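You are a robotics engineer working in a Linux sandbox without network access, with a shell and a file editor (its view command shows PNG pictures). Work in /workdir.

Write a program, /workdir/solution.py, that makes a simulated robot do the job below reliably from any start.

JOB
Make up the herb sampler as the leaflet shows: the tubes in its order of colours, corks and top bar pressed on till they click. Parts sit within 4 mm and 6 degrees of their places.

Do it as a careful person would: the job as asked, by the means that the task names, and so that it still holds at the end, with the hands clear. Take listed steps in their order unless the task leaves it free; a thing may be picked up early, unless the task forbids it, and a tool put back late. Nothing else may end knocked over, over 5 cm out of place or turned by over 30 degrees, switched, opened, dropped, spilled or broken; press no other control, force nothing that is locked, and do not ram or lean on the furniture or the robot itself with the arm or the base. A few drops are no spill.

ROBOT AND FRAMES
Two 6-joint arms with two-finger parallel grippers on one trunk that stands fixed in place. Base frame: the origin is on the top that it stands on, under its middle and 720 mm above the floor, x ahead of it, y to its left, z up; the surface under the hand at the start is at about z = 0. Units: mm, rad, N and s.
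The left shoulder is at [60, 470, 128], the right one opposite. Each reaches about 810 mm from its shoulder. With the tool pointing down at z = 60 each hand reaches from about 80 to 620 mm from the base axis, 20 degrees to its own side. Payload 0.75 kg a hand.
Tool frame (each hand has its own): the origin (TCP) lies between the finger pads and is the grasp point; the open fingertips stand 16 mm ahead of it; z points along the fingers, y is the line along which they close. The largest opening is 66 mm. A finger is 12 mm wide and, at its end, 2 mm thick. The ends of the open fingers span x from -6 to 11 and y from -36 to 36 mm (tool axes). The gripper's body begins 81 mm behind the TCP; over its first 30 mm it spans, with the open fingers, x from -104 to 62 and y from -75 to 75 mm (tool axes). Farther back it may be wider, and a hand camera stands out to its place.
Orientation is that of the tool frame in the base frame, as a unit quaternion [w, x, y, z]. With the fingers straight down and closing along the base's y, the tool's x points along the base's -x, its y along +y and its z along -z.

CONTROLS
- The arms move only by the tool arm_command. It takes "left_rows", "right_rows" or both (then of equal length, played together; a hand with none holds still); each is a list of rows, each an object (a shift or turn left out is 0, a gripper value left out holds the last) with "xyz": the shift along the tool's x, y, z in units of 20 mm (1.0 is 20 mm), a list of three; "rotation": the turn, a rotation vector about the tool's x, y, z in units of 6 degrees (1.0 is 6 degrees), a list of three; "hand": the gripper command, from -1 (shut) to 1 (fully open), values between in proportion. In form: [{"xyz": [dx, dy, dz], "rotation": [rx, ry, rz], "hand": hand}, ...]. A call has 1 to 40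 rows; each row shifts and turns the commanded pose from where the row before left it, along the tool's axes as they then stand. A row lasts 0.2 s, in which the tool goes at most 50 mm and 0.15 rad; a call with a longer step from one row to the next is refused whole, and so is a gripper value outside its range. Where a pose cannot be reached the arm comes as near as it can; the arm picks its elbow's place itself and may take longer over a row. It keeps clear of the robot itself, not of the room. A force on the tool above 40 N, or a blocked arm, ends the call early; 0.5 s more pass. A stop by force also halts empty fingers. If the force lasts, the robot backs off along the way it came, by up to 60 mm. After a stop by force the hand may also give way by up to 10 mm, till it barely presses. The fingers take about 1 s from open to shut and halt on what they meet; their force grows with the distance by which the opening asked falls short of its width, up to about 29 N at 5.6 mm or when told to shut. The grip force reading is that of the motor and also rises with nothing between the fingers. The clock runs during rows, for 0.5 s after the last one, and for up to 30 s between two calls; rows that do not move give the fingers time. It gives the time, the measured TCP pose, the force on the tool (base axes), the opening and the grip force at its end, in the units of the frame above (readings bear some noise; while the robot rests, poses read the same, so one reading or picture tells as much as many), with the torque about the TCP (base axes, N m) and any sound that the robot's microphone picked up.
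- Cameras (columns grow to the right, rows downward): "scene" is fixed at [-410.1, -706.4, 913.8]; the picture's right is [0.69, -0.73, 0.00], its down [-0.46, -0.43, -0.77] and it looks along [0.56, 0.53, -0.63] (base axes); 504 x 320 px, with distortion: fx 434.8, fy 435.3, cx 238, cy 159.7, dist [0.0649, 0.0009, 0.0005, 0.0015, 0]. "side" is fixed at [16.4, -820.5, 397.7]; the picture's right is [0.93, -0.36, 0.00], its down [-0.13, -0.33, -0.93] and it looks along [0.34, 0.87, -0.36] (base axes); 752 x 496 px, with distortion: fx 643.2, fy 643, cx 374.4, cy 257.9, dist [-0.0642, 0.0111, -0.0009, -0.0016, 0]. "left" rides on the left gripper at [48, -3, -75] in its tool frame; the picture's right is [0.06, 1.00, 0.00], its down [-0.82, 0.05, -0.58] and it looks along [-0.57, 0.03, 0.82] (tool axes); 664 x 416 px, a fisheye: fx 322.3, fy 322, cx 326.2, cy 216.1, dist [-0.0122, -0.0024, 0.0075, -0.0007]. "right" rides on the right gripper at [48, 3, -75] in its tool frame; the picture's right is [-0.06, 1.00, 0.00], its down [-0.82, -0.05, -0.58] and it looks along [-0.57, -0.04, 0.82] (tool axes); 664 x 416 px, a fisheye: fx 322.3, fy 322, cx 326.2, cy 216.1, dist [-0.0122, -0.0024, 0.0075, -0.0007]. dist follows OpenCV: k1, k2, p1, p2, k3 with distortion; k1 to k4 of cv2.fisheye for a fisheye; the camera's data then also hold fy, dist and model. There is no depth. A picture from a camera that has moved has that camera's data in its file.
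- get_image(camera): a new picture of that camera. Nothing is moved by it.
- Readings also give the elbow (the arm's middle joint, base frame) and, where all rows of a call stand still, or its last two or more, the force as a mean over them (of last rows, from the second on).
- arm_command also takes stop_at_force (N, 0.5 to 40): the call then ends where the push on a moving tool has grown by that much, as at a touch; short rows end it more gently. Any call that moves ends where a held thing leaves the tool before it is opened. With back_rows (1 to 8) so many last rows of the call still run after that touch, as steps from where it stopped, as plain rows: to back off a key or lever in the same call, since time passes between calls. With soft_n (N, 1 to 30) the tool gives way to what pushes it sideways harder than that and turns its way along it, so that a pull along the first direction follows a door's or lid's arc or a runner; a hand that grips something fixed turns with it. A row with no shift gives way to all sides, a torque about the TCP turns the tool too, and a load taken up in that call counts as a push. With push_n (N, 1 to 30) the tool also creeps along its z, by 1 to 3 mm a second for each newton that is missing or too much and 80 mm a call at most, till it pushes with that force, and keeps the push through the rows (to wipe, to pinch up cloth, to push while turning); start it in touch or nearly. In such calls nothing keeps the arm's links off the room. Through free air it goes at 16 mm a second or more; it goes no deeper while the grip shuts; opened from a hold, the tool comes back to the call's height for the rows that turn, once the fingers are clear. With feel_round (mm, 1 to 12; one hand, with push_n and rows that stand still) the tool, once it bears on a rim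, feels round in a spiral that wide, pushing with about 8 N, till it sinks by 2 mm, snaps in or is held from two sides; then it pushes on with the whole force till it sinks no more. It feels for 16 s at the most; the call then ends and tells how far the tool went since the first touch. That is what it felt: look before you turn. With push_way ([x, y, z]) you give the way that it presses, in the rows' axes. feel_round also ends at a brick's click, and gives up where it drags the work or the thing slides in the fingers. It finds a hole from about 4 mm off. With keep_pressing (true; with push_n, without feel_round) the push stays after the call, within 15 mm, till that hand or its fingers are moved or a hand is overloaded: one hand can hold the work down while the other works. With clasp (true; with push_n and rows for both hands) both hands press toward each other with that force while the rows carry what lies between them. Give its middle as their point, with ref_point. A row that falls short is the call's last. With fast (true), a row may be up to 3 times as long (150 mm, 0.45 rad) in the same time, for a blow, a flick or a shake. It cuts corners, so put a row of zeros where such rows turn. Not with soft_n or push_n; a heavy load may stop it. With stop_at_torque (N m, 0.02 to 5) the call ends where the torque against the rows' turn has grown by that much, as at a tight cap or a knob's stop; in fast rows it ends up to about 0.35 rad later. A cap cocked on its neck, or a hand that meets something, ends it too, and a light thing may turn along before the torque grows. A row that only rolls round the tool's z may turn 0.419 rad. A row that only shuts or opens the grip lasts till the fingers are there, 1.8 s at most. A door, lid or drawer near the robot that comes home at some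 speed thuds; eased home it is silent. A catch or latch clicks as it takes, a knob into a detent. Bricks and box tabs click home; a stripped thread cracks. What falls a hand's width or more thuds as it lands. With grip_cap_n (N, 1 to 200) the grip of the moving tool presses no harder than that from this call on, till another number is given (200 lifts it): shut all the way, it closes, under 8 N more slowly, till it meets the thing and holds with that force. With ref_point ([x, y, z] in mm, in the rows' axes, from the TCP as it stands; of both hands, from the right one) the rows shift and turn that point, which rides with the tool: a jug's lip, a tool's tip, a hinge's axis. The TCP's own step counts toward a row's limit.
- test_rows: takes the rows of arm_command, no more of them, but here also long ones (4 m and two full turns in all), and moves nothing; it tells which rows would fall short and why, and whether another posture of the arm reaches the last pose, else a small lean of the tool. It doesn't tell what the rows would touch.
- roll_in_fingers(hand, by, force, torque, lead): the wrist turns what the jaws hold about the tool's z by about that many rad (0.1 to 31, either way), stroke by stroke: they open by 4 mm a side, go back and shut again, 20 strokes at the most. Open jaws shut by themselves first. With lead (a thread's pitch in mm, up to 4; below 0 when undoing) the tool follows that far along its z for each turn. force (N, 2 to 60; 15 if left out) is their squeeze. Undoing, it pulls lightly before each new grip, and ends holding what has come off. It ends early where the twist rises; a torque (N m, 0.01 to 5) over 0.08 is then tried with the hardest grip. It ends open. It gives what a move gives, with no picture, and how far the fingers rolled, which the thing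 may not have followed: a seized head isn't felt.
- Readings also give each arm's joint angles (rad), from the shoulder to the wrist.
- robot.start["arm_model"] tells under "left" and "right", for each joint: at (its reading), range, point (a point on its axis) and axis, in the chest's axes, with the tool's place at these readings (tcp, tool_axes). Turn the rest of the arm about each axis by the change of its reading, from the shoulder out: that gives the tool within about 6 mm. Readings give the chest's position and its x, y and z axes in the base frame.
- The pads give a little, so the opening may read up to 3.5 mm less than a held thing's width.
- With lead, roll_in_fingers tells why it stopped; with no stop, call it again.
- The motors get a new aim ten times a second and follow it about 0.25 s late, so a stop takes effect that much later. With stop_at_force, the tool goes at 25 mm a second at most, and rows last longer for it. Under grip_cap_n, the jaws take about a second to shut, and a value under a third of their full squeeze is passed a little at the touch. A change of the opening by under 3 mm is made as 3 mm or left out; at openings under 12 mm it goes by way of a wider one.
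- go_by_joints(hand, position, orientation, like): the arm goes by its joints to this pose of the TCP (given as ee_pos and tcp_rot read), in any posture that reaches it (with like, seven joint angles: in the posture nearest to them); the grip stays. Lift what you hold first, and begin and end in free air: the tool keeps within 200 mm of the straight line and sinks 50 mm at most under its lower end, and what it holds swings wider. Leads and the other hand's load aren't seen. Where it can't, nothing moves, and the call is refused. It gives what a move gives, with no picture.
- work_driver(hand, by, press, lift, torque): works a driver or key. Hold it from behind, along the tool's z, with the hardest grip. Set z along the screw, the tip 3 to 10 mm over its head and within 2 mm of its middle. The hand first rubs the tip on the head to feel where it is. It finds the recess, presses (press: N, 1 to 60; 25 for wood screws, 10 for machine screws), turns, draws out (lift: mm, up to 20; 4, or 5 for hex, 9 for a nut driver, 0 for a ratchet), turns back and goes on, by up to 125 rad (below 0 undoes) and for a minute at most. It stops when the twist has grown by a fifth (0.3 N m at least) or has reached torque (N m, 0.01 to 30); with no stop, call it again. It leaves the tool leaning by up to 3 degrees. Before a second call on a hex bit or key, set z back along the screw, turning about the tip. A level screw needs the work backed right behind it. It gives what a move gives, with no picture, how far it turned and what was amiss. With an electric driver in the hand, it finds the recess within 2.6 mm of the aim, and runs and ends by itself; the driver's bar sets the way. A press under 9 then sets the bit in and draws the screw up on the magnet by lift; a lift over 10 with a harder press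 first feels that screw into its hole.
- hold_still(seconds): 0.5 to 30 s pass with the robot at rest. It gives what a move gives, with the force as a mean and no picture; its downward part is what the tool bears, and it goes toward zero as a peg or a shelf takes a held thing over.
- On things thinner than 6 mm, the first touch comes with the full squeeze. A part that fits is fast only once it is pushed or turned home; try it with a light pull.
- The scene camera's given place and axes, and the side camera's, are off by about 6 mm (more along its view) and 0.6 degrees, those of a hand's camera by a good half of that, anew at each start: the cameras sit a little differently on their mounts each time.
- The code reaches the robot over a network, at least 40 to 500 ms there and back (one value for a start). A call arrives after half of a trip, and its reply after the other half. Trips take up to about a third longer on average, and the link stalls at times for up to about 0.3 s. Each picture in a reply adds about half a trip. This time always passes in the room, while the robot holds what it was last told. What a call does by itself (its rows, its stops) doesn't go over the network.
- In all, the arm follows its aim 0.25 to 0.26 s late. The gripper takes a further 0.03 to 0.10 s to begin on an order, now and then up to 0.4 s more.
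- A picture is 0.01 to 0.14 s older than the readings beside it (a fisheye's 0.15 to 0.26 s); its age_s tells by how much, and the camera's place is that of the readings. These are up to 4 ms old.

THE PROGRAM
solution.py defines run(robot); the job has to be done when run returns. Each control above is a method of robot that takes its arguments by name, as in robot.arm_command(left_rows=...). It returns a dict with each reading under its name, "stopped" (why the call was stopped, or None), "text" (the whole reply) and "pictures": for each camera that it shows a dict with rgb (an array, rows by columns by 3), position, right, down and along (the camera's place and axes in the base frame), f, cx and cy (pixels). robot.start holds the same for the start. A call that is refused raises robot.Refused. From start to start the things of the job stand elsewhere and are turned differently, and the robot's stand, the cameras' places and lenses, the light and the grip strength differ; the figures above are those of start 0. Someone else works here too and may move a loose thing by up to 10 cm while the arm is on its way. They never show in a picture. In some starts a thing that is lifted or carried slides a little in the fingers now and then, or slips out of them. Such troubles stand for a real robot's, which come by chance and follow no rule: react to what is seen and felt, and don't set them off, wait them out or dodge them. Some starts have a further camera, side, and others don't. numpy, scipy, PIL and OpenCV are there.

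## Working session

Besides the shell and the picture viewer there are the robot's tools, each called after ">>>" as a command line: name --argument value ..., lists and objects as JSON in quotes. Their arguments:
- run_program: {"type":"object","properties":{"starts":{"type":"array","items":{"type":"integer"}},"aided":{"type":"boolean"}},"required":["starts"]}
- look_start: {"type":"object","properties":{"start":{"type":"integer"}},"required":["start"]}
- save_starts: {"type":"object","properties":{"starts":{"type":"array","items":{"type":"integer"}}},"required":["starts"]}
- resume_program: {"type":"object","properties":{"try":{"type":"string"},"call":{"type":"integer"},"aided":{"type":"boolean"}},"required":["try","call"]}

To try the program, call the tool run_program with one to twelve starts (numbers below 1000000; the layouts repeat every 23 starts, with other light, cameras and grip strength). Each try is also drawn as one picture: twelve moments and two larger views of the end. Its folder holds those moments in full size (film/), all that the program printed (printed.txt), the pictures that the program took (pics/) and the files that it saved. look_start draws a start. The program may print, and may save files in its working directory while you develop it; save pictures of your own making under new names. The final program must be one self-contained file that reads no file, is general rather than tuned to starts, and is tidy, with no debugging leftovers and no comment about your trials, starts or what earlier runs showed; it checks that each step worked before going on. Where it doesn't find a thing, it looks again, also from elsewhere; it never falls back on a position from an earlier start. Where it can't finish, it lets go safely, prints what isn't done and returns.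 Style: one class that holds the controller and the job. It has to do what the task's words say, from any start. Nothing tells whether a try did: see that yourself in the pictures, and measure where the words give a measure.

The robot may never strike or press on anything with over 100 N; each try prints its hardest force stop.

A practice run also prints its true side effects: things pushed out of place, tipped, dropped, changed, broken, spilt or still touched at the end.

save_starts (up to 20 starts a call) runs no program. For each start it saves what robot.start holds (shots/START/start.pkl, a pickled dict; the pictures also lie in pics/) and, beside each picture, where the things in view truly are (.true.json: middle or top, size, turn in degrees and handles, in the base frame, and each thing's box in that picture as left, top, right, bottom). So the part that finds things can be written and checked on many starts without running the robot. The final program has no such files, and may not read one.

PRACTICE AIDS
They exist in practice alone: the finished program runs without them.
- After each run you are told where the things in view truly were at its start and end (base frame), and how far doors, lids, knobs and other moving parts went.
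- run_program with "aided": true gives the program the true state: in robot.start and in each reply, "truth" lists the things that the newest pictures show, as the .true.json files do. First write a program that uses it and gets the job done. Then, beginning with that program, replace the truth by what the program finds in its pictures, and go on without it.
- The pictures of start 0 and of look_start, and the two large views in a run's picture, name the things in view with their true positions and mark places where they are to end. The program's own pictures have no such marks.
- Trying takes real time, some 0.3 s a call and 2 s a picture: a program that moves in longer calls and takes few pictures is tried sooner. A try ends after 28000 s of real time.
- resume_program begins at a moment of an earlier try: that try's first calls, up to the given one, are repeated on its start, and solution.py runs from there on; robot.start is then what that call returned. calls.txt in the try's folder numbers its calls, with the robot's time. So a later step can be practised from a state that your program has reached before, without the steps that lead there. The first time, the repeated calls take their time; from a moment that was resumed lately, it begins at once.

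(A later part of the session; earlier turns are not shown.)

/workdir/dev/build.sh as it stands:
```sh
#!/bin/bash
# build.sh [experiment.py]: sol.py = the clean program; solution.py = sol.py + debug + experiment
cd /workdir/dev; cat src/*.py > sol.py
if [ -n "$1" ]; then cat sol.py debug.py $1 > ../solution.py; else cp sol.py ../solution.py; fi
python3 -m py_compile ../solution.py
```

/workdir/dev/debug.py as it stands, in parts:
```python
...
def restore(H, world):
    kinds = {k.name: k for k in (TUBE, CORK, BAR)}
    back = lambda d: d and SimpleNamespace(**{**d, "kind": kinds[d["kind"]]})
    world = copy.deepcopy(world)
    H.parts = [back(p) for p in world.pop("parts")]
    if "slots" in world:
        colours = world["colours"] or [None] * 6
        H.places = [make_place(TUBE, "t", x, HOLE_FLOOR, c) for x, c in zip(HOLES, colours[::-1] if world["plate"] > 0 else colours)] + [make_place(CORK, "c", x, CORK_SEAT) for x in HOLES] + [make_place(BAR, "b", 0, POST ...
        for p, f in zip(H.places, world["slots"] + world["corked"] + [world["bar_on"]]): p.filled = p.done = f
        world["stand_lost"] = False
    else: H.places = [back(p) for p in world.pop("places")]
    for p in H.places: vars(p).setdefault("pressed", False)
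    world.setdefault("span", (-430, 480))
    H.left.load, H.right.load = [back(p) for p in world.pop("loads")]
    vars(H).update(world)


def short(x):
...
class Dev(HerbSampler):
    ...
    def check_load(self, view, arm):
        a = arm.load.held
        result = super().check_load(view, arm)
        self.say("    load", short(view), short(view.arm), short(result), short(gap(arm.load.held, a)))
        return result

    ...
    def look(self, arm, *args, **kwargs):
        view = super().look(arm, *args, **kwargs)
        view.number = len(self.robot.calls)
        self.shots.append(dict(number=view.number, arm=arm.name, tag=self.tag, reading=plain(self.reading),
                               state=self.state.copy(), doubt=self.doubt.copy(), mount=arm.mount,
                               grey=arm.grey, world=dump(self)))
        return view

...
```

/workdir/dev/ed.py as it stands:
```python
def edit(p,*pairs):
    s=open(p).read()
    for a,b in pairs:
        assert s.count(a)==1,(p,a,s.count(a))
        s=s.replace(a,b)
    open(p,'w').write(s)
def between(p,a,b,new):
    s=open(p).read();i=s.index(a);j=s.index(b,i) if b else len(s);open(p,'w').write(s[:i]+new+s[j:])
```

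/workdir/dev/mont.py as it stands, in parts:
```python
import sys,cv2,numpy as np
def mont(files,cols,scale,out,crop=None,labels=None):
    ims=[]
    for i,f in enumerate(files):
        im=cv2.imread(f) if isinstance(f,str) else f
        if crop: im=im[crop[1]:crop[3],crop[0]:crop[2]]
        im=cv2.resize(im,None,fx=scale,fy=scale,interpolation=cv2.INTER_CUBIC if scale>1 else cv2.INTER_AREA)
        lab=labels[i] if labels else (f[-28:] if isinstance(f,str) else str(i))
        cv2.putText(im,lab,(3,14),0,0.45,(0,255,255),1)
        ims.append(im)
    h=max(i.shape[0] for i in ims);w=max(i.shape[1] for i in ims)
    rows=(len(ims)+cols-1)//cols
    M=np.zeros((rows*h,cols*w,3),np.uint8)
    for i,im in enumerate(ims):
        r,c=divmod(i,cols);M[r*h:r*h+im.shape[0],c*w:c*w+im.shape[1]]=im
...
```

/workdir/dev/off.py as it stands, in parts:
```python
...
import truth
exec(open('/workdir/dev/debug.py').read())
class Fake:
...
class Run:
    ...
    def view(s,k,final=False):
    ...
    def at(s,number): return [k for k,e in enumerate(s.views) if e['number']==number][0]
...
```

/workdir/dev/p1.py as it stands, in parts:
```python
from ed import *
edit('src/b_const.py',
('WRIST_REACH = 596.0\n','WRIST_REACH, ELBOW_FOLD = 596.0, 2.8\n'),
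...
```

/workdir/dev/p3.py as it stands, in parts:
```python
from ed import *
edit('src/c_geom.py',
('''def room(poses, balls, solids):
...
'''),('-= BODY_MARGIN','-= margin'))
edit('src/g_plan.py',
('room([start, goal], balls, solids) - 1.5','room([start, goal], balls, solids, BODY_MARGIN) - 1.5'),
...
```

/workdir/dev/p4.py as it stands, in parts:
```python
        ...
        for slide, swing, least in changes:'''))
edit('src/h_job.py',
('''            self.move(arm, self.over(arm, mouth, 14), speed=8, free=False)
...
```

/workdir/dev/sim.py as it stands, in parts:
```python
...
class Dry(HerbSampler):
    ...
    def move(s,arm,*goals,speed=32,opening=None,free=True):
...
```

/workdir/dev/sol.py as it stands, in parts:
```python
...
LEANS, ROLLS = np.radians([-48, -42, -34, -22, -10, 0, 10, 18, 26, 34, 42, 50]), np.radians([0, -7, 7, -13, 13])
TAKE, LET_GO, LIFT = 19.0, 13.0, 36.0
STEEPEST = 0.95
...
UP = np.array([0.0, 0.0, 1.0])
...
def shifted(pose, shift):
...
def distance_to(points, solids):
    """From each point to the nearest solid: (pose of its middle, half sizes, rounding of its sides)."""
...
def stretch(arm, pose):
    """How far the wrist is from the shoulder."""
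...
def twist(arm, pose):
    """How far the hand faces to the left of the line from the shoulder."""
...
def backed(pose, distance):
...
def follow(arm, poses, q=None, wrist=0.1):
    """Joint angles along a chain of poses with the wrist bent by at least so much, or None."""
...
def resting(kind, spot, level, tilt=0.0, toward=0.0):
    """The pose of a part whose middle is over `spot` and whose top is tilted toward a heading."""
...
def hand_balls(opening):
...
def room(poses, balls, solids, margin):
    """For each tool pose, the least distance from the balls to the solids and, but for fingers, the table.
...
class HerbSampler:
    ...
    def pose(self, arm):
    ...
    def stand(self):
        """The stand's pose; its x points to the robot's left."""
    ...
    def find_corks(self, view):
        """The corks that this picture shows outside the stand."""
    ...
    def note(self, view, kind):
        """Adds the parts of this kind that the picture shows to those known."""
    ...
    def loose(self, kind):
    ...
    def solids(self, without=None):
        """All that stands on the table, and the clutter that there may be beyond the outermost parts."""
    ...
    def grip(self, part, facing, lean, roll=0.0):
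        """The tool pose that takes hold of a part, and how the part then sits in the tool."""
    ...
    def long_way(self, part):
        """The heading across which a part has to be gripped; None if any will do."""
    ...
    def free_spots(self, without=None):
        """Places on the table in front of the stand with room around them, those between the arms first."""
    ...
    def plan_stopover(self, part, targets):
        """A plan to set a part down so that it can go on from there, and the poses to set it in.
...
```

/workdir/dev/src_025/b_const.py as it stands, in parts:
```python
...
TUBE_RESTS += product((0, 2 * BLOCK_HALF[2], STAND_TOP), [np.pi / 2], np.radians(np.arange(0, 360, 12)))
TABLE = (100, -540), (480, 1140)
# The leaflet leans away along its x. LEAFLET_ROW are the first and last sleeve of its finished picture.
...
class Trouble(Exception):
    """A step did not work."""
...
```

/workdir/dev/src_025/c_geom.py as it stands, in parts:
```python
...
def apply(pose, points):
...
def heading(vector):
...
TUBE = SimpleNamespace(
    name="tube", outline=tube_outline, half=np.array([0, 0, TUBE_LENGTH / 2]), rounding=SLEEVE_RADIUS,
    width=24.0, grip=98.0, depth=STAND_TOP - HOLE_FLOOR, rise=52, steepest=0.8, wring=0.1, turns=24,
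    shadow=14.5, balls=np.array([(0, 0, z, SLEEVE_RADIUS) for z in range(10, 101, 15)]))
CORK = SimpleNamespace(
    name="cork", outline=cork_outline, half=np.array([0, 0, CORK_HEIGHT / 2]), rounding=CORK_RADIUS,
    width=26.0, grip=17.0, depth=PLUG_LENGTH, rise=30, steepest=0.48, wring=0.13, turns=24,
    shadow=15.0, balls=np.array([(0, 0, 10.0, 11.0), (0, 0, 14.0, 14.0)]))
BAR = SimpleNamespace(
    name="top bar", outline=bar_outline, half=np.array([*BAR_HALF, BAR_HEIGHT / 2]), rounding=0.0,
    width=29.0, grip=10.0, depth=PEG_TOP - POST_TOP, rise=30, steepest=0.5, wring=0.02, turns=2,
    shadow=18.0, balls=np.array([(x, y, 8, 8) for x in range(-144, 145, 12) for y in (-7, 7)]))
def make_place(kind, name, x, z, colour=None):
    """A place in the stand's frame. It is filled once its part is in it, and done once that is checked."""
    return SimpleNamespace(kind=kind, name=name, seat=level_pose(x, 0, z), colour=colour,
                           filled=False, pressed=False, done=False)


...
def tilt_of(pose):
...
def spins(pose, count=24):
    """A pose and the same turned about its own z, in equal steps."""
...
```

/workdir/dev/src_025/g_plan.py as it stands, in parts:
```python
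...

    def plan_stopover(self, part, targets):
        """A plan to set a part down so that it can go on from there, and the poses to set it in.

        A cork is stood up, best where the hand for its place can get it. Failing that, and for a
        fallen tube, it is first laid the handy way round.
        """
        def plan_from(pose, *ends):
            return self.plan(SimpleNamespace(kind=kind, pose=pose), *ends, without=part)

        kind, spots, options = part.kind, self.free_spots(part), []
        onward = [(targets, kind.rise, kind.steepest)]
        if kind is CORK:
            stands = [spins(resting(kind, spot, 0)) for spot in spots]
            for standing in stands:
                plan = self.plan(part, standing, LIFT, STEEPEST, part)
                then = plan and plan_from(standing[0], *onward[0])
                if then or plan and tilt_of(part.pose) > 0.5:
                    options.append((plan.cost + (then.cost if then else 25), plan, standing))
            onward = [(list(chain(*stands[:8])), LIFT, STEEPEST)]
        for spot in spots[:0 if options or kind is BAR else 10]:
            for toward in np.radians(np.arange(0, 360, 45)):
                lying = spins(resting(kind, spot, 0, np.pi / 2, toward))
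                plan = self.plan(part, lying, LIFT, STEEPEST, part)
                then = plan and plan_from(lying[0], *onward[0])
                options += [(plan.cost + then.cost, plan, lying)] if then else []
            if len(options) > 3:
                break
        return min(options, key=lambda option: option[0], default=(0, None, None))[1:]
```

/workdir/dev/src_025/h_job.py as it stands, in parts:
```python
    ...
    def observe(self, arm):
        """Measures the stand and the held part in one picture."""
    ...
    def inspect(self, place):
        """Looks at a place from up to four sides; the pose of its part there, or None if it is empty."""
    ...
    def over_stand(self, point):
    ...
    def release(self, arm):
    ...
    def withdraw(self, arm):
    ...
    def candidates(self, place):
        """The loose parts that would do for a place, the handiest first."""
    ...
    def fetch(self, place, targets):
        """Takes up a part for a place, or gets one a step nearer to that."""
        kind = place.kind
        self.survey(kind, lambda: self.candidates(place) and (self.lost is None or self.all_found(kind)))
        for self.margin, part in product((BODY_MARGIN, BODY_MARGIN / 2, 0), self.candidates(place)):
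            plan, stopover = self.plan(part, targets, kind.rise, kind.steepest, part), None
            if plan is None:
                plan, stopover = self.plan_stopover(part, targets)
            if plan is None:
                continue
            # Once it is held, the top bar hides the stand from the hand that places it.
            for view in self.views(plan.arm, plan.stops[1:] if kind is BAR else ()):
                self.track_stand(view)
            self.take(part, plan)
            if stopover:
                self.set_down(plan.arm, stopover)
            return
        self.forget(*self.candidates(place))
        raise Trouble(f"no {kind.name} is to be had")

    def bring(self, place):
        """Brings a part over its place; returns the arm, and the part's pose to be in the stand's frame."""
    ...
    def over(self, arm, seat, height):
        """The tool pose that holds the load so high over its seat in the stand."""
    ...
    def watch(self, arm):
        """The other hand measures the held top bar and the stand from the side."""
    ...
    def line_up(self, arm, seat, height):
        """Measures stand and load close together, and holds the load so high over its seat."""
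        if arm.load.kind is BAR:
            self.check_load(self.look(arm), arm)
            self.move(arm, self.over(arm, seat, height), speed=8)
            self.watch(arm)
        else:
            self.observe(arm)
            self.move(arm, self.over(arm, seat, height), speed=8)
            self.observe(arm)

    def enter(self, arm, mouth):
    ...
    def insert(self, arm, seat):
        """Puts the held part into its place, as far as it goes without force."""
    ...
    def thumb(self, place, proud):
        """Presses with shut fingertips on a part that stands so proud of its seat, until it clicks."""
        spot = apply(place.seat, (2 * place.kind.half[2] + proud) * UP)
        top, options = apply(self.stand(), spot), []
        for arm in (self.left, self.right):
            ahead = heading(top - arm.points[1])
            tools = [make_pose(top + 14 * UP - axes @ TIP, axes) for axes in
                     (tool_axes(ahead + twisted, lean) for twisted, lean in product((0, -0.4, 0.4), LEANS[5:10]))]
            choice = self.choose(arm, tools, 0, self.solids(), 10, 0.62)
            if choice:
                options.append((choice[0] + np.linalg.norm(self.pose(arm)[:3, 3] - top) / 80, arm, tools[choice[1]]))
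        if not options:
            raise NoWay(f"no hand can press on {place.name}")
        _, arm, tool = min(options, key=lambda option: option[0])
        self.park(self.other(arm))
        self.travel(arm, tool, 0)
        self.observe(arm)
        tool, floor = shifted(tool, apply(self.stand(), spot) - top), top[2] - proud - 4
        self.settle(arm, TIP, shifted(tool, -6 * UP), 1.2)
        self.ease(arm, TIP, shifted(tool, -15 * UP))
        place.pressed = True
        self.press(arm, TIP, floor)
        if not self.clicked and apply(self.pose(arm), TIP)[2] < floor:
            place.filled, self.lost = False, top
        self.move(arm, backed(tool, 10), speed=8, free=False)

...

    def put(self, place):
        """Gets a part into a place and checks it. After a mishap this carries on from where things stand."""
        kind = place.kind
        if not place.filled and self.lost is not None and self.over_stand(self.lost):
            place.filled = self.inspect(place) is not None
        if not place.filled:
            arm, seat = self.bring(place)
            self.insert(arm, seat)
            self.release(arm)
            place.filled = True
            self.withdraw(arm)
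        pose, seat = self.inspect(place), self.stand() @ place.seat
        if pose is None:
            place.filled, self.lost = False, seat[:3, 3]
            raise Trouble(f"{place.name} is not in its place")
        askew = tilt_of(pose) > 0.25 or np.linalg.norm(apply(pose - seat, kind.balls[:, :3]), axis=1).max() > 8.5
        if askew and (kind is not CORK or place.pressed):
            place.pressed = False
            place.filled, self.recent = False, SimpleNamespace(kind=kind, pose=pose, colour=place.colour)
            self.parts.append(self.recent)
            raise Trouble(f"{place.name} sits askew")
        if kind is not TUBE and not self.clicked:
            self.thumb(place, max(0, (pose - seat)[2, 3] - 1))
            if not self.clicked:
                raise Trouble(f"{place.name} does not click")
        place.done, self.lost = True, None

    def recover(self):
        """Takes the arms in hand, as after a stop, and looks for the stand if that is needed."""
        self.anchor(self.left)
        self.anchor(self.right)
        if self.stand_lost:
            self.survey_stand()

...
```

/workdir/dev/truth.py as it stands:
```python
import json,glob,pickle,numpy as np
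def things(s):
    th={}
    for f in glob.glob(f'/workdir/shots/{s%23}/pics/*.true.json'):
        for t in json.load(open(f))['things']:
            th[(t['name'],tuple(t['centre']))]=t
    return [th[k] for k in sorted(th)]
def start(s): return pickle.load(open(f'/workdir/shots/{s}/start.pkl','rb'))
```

```bash
cd /workdir/dev; python3 - <<'E'
from ed import *
between('src/h_job.py','    def put(self, place)','    def recover','''    def put(self, place):
        """Gets a part into a place and checks it. After a mishap this carries on from where things stand."""
        kind = place.kind
        if not (place.filled or place.presses) and self.lost is not None and self.over_stand(self.lost):
            place.filled = self.inspect(place) is not None
        if not place.filled:
            arm, seat = self.bring(place)
            self.insert(arm, seat)
            self.release(arm)
            place.filled, place.presses = True, 0
            self.withdraw(arm)
        pose, seat, self.lost = self.inspect(place), self.stand() @ place.seat, None
        if pose is None:
            place.filled, self.lost = False, seat[:3, 3]
            raise Trouble(f"{place.name} is not in its place")
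        off = np.linalg.norm(apply(pose - seat, kind.balls[:, :3]), axis=1).max()
        askew = tilt_of(pose) > 0.25 or off > (3.5 if place.presses > 1 else 8.5)
        if askew and (kind is not CORK or place.presses):
            place.filled, self.recent = False, SimpleNamespace(kind=kind, pose=pose, colour=place.colour)
            self.parts.append(self.recent)
            raise Trouble(f"{place.name} sits askew")
        if kind is not TUBE and not self.clicked:
            self.thumb(place, max(0, (pose - seat)[2, 3] - 1))
            if not self.clicked:
                raise Trouble(f"{place.name} does not click")
        place.done = True

''')
edit('src/h_job.py',('place.pressed = True','place.presses += 1'),
('''        if arm.load.kind is BAR:
            self.check_load(self.look(arm), arm)
            self.move(arm, self.over(arm, seat, height), speed=8)
            self.watch(arm)
        else:
            self.observe(arm)
            self.move(arm, self.over(arm, seat, height), speed=8)
            self.observe(arm)
''','''        bar, foot = arm.load.kind is BAR, arm.load.held[:3, 3]
        if bar:
            self.check_load(self.look(arm), arm)
        else:
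            self.observe(arm)
        for _ in range(4):
            goal = self.over(arm, seat, height)
            self.move(arm, goal, speed=8)
            (self.watch if bar else self.observe)(arm)
            if np.linalg.norm(apply(self.over(arm, seat, height) - goal, foot)) < 3.5:
                return
'''))
edit('src/c_geom.py',('pressed=False','presses=0'))
edit('src/b_const.py',('TABLE = (100, -540), (480, 1140)','TABLE = (30, -540), (550, 1140)'))
edit('debug.py',('setdefault("pressed", False)','setdefault("presses", 0)'))
E
./build.sh none.py; cat sim.py | head -50; cat > t66.py <<'E'
from off import *
import time
for name,num in (('025_start33',123),('025_start34',64)):
    R=Run(name);H=R.H;v=R.view(R.at(num));H.note(v,TUBE);H.stand_lost=False
    place=[p for p in H.places if not p.done][0];part=H.candidates(place)[0]
    print(name,short(part),np.degrees(heading(part.pose[:3,2])),[short(p) for p in H.loose(TUBE)],short(H.stand()),H.span)
    targets=[H.stand()@s for s in spins(place.seat)]
    t=time.time();print(short(H.plan(part,targets,52,.8,part)),time.time()-t)
    plan,poses=H.plan_stopover(part,targets);print(short(plan),poses and (short(poses[0]),np.degrees(heading(poses[0][:3,2]))),time.time()-t)
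    print([s[:2] for s in H.free_spots(part)])
E
python3 t66.py
```

```text
"""planning without the robot, on the true layouts"""
from off import *
LEAF={0:(620,-24,-90),5:(625,-51,-90),1:(586,-9,-79),10:(602,-83,-95),11:(620,72,-92),12:(620,35,-88),15:(613,43,-94),2:(603,148,-94),20:(605,-60,-90),22:(595,17,-83),4:(615,-9,-87),6:(593,36,-90),9:(613,190,-90)}
class Dry(HerbSampler):
    def __init__(s,seed,rs=0):
        r=Fake();r.start=truth.start(seed);super().__init__(r);s.state[:]=0;s.q={};s.op={};s.moves=[];rng=np.random.default_rng(rs)
        for arm in (s.left,s.right):
            x,y,z,f,l=PARKING;s.q[arm.name]=follow(arm,[make_pose((x,y*arm.side,z),tool_axes(0))])[0];s.op[arm.name]=66
        for t in truth.things(seed):
            c=np.array(t['centre']);n=t['name']
            if 'teak' in n: s.state[24:]=*c[:2],np.radians(t['yaw']%180);s.front=t['yaw']<0
            elif n.endswith('tube'): s.parts.append(SimpleNamespace(kind=TUBE,pose=level_pose(*c[:2],6),name=n.split()[0]))
            elif n=='cork': s.parts.append(SimpleNamespace(kind=CORK,pose=resting(CORK,c,6*(c[2]>16),np.radians(t['tilt']),rng.uniform(0,6.28))))
            elif n=='top bar': s.parts.append(SimpleNamespace(kind=BAR,pose=level_pose(*c[:2],0,np.radians(t['yaw']))))
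        ys=[p.pose[1,3] for p in s.parts];s.span=(min(ys)-40,max(ys)+40)
        x,y,yaw=LEAF.get(seed%23,(615,0,-90));a=np.radians(yaw+90);half=np.array([LEAFLET_LENGTH/2,LEAFLET_WIDTH/2,30])
        sheet=make_pose(np.array([x,y,0])-96.5*direction(a),turn(a*UP)@turn((0,-LEAFLET_SLOPE,0)));s.fixtures['leaflet']=sheet@make_pose(half*(1,0,-1)),half,0.
    def joints(s,arm): return s.q[arm.name]
    def opening(s,arm): return s.op[arm.name]
    def move(s,arm,*goals,speed=32,opening=None,free=True):
        poses=[p for leg in zip((s.pose(arm),*goals),goals) for p in trace(arm,*leg,speed)];ch=follow(arm,poses,s.q[arm.name])
        if ch is None: raise NoWay('cannot follow')
        s.q[arm.name]=ch[-1];s.moves.append(len(goals))
        if opening is not None: s.op[arm.name]=opening
025_start33 tube([197.4, 322.0, 13.4] t89) -117.52539098113431 ['tube([298.8, 259.0, 55.4] t1)', 'tube([358.2, 316.0, 56.4] t0)', 'tube([197.4, 322.0, 13.4] t89)', 'tube([296.5, 317.8, 59.2] t0)'] [353.6, 15.6, 0.0] (np.float64(-384.44470830530275), np.float64(418.6235543466443))
None 0.05470871925354004
None None 34.88098096847534
[array([215., -30.]), array([215.,  30.]), array([215., -90.]), array([215.,  90.]), array([ 215., -150.]), array([215., 150.]), array([ 215., -210.]), array([215., 210.]), array([ 215., -270.]), array([215., 270.]), array([ 200., -330.]), array([215., 330.]), array([275., 150.])]
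025_start34 tube([398.4, 268.6, 13.0] t90) -0.03230408834152615 ['tube([296.7, 344.9, 58.3] t0)', 'tube([295.8, 402.7, 60.5] t0)', 'tube([398.4, 268.6, 13.0] t90)', 'tube([356.0, 403.0, 60.7] t0)', 'tube([295.8, 462.1, 58.4] t0)', 'tube([356.5, 344.7, 59.8] t0)'] [275.0, 101.1, 0.0] (np.float64(-344.4921055013253), np.float64(502.16396608852205))
None 0.07703566551208496
plan(L [0, 10, 0] c5) ('[225.0, 150.0, 12.7]', np.float64(180.0)) 38.93193793296814
[array([200., -30.]), array([185.,  30.]), array([215., -90.]), array([185.,  90.]), array([ 215., -150.]), array([170., 150.]), array([ 215., -210.]), array([ 215., -270.]), array([215., 300.])]
```

```bash
cd /workdir/dev; cat > t67.py <<'E'
from off import *
R=Run('025_start33');H=R.H;v=R.view(R.at(123));H.note(v,TUBE);H.stand_lost=False
place=[p for p in H.places if not p.done][0];part=H.candidates(place)[0];arm=H.left;al=H.long_way(part);S=H.solids(part)
for f in (al,al+np.pi):
    for lean in LEANS:
        tool,held=H.grip(part,f,lean);ch=[tool,backed(tool,25),backed(tool,50),shifted(tool,36*UP)]
        q=follow(arm,ch[:1],wrist=-9)
        print(round(np.degrees(f)),round(np.degrees(lean)),'tw %.2f'%twist(arm,tool),'st %.0f'%stretch(arm,tool),'room %.0f'%room(ch,hand_balls(43),S,8).min(),q and q[0].round(2),bool(follow(arm,ch,wrist=.35)))
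print(arm.limits.round(2))
E
python3 t67.py
```

```text
-118 -48 tw -1.00 st 331 room 1 [ 1.44  0.32  2.18 -0.45  1.39 -0.36] True
-118 -42 tw -1.01 st 320 room 17 [ 1.41  0.25  2.22 -0.43  1.31 -0.39] True
-118 -34 tw -1.01 st 305 room 37 [ 1.36  0.16  2.28 -0.39  1.21 -0.45] True
-118 -22 tw -1.02 st 283 room 46 [ 1.27  0.02  2.37 -0.31  1.05 -0.58] True
-118 -10 tw -1.02 st 260 room 32 [ 1.15 -0.1   2.45 -0.18  0.9  -0.78] True
-118 0 tw -1.03 st 242 room 24 [ 1.02 -0.17  2.52 -0.    0.8  -1.03] True
-118 10 tw -1.04 st 226 room 21 [ 0.87 -0.22  2.57  0.24  0.73 -1.36] True
-118 18 tw -1.04 st 215 room 11 [ 0.74 -0.22  2.61  0.47  0.73 -1.66] True
-118 26 tw -1.05 st 206 room -1 [ 0.6  -0.2   2.64  0.68  0.77 -1.97] True
-118 34 tw -1.05 st 200 room -7 [ 0.46 -0.15  2.66  0.85  0.84 -2.24] True
-118 42 tw -1.06 st 197 room -7 [ 0.34 -0.06  2.67  0.97  0.94 -2.47] True
-118 50 tw -1.07 st 198 room -8 [ 0.24  0.04  2.67  1.04  1.04 -2.66] True
62 -48 tw 2.06 st 198 room -28 [0.24 0.04 2.67 1.02 1.01 0.49] True
62 -42 tw 2.06 st 197 room -23 [ 0.31 -0.04  2.68  0.96  0.93  0.64] True
62 -34 tw 2.06 st 199 room -7 [ 0.43 -0.13  2.67  0.85  0.84  0.86] True
62 -22 tw 2.07 st 208 room 4 [ 0.63 -0.21  2.64  0.58  0.74  1.28] True
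62 -10 tw 2.08 st 223 room 21 [ 0.84 -0.22  2.58  0.25  0.73  1.75] True
62 0 tw 2.08 st 239 room 24 [ 0.99 -0.18  2.53  0.    0.8   2.08] True
62 10 tw 2.09 st 256 room 32 [ 1.13 -0.11  2.46 -0.18  0.9   2.33] True
62 18 tw 2.10 st 271 room 41 [ 1.22 -0.04  2.41 -0.27  1.    2.48] True
62 26 tw 2.10 st 286 room 50 [ 1.29  0.04  2.35 -0.34  1.11  2.59] True
62 34 tw 2.11 st 302 room 44 [ 1.35  0.13  2.3  -0.39  1.21  2.67] True
62 42 tw 2.12 st 317 room 32 [ 1.4   0.23  2.24 -0.43  1.32  2.74] True
62 50 tw 2.12 st 331 room 18 [ 1.44  0.32  2.18 -0.46  1.42  2.79] True
[[-3.05 -1.82  0.03 -3.05 -1.83 -3.05]
 [ 3.05  1.22  2.8   3.05  2.2   3.05]]
```

```bash
cd /workdir/dev; python3 - <<'E'
from ed import *
between('src/g_plan.py','    def plan_stopover',None,'''    def plan_stopover(self, part, targets):
        """A plan to set a tube or cork down so that it can go on from there, and the poses to set it in.

        It is stood up, best where the hand for its place can get it. Failing that, it is first laid
        the handy way round.
        """
        def plan_from(pose, *ends):
            return self.plan(SimpleNamespace(kind=kind, pose=pose), *ends, without=part)

        kind, spots, options = part.kind, self.free_spots(part), []
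        stands = [spins(resting(kind, spot, 0)) for spot in spots]
        for standing in stands:
            plan = self.plan(part, standing, LIFT, STEEPEST, part)
            then = plan and plan_from(standing[0], targets, kind.rise, kind.steepest)
            if then or plan and tilt_of(part.pose) > 0.5:
                options.append((plan.cost + (then.cost if then else 25), plan, standing))
        for spot in spots[:0 if options else 10]:
            for toward in np.radians(np.arange(0, 360, 45)):
                lying = spins(resting(kind, spot, 0, np.pi / 2, toward))
                if distance_to(apply(lying[0], kind.balls[:, :3]), self.solids(part)).min() > 35:
                    plan = self.plan(part, lying, LIFT, STEEPEST, part)
                    then = plan and plan_from(lying[0], list(chain(*stands[:8])), LIFT, STEEPEST)
                    options += [(plan.cost + then.cost, plan, lying)] if then else []
            if len(options) > 3:
                break
        return min(options, key=lambda option: option[0], default=(0, None, None))[1:]

''')
edit('src/h_job.py',('''            if plan is None:
                plan, stopover''','''            if plan is None and kind is not BAR:
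                plan, stopover'''))
E
./build.sh none.py; python3 t66.py | grep -v array; ./lg.sh 025_start40 '^\[552 ' 6
```

```text
025_start33 tube([197.4, 322.0, 13.4] t89) -117.52539098113431 ['tube([298.8, 259.0, 55.4] t1)', 'tube([358.2, 316.0, 56.4] t0)', 'tube([197.4, 322.0, 13.4] t89)', 'tube([296.5, 317.8, 59.2] t0)'] [353.6, 15.6, 0.0] (np.float64(-384.44470830530275), np.float64(418.6235543466443))
None 0.07560968399047852
plan(L [-118, -42, 0] c22) ('[215.0, 210.0, 0.0]', np.float64(0.0)) 9.571823596954346
025_start34 tube([398.4, 268.6, 13.0] t90) -0.03230408834152615 ['tube([296.7, 344.9, 58.3] t0)', 'tube([295.8, 402.7, 60.5] t0)', 'tube([398.4, 268.6, 13.0] t90)', 'tube([356.0, 403.0, 60.7] t0)', 'tube([295.8, 462.1, 58.4] t0)', 'tube([356.5, 344.7, 59.8] t0)'] [275.0, 101.1, 0.0] (np.float64(-344.4921055013253), np.float64(502.16396608852205))
None 0.07970428466796875
plan(L [0, 0, 0] c3) ('[200.0, 25.0, 12.7]', np.float64(-90.00000000000001)) 7.687481641769409
552 > take cork([215.0, -30.0, 13.4] t90) plan(R [45, 50, 7] c28)
555 locate v555 cork([212.8, -32.0, 13.2] t94) -> True
558 locate v558 cork([215.4, -30.7, 12.8] t94) -> True
560 opening 0 25.2 32.9
561 > set_down R [24]
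561 TROUBLE in carry R [24] 36.00 0.95 : the cork cannot be brought to its place
```

```bash
cd /workdir/dev; cat > t68.py <<'E'
from off import *
R=Run('025_start34');H=R.H
ks=[k for k,e in enumerate(R.views) if 660<e['number']<745];last=None
for k in ks:
    v=R.view(k);c=H.find_corks(v)
    if c: print(v.number,v.arm.name,short(c),[round(x.share,2) for x in c]);last=c[0]
H.parts.append(last);place=[p for p in H.places if not p.done][0];targets=[H.stand()@s for s in spins(place.seat)]
print(short(H.plan(last,targets,30,.48,last)));p,s=H.plan_stopover(last,targets);print(short(p),s and short(s[0]))
E
time python3 t68.py
```

```text
700 right [cork([78.3, -98.0, 13.8] t178)] [0.85]
703 right [cork([78.2, -97.6, 12.2] t180)] [0.88]
None
plan(R [102, 50, 0] c22) [226.4, -150.0, 13.4]
real	0m21.937s
user	0m20.654s
sys	0m0.202s
```

```bash
cd /workdir/dev; (timeout 560 python3 t52.py 6 9 17 18 19 20 2 16); ./build.sh none.py
```

```text
6 68s coR10!7 y coR50!20 s coR26!15 s s coR-22!16 s
9 26s s s
17 128s coR-10!10 y coL50!20 s coR10!5 y coL50!20 s coR34!13 y coL50!20 s
18 76s coR50!24 s s coR10!9 y coR50!20 s s
19 67s coR10!2 y coR50!21 s coR50!14 s
20 63s coR0!1 y coL50!20 s coR42!16 s toL18!24m4
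2 65s s s coR26!8 y coL50!20 s
16 50s coR10!0 y coR50!20 s
```

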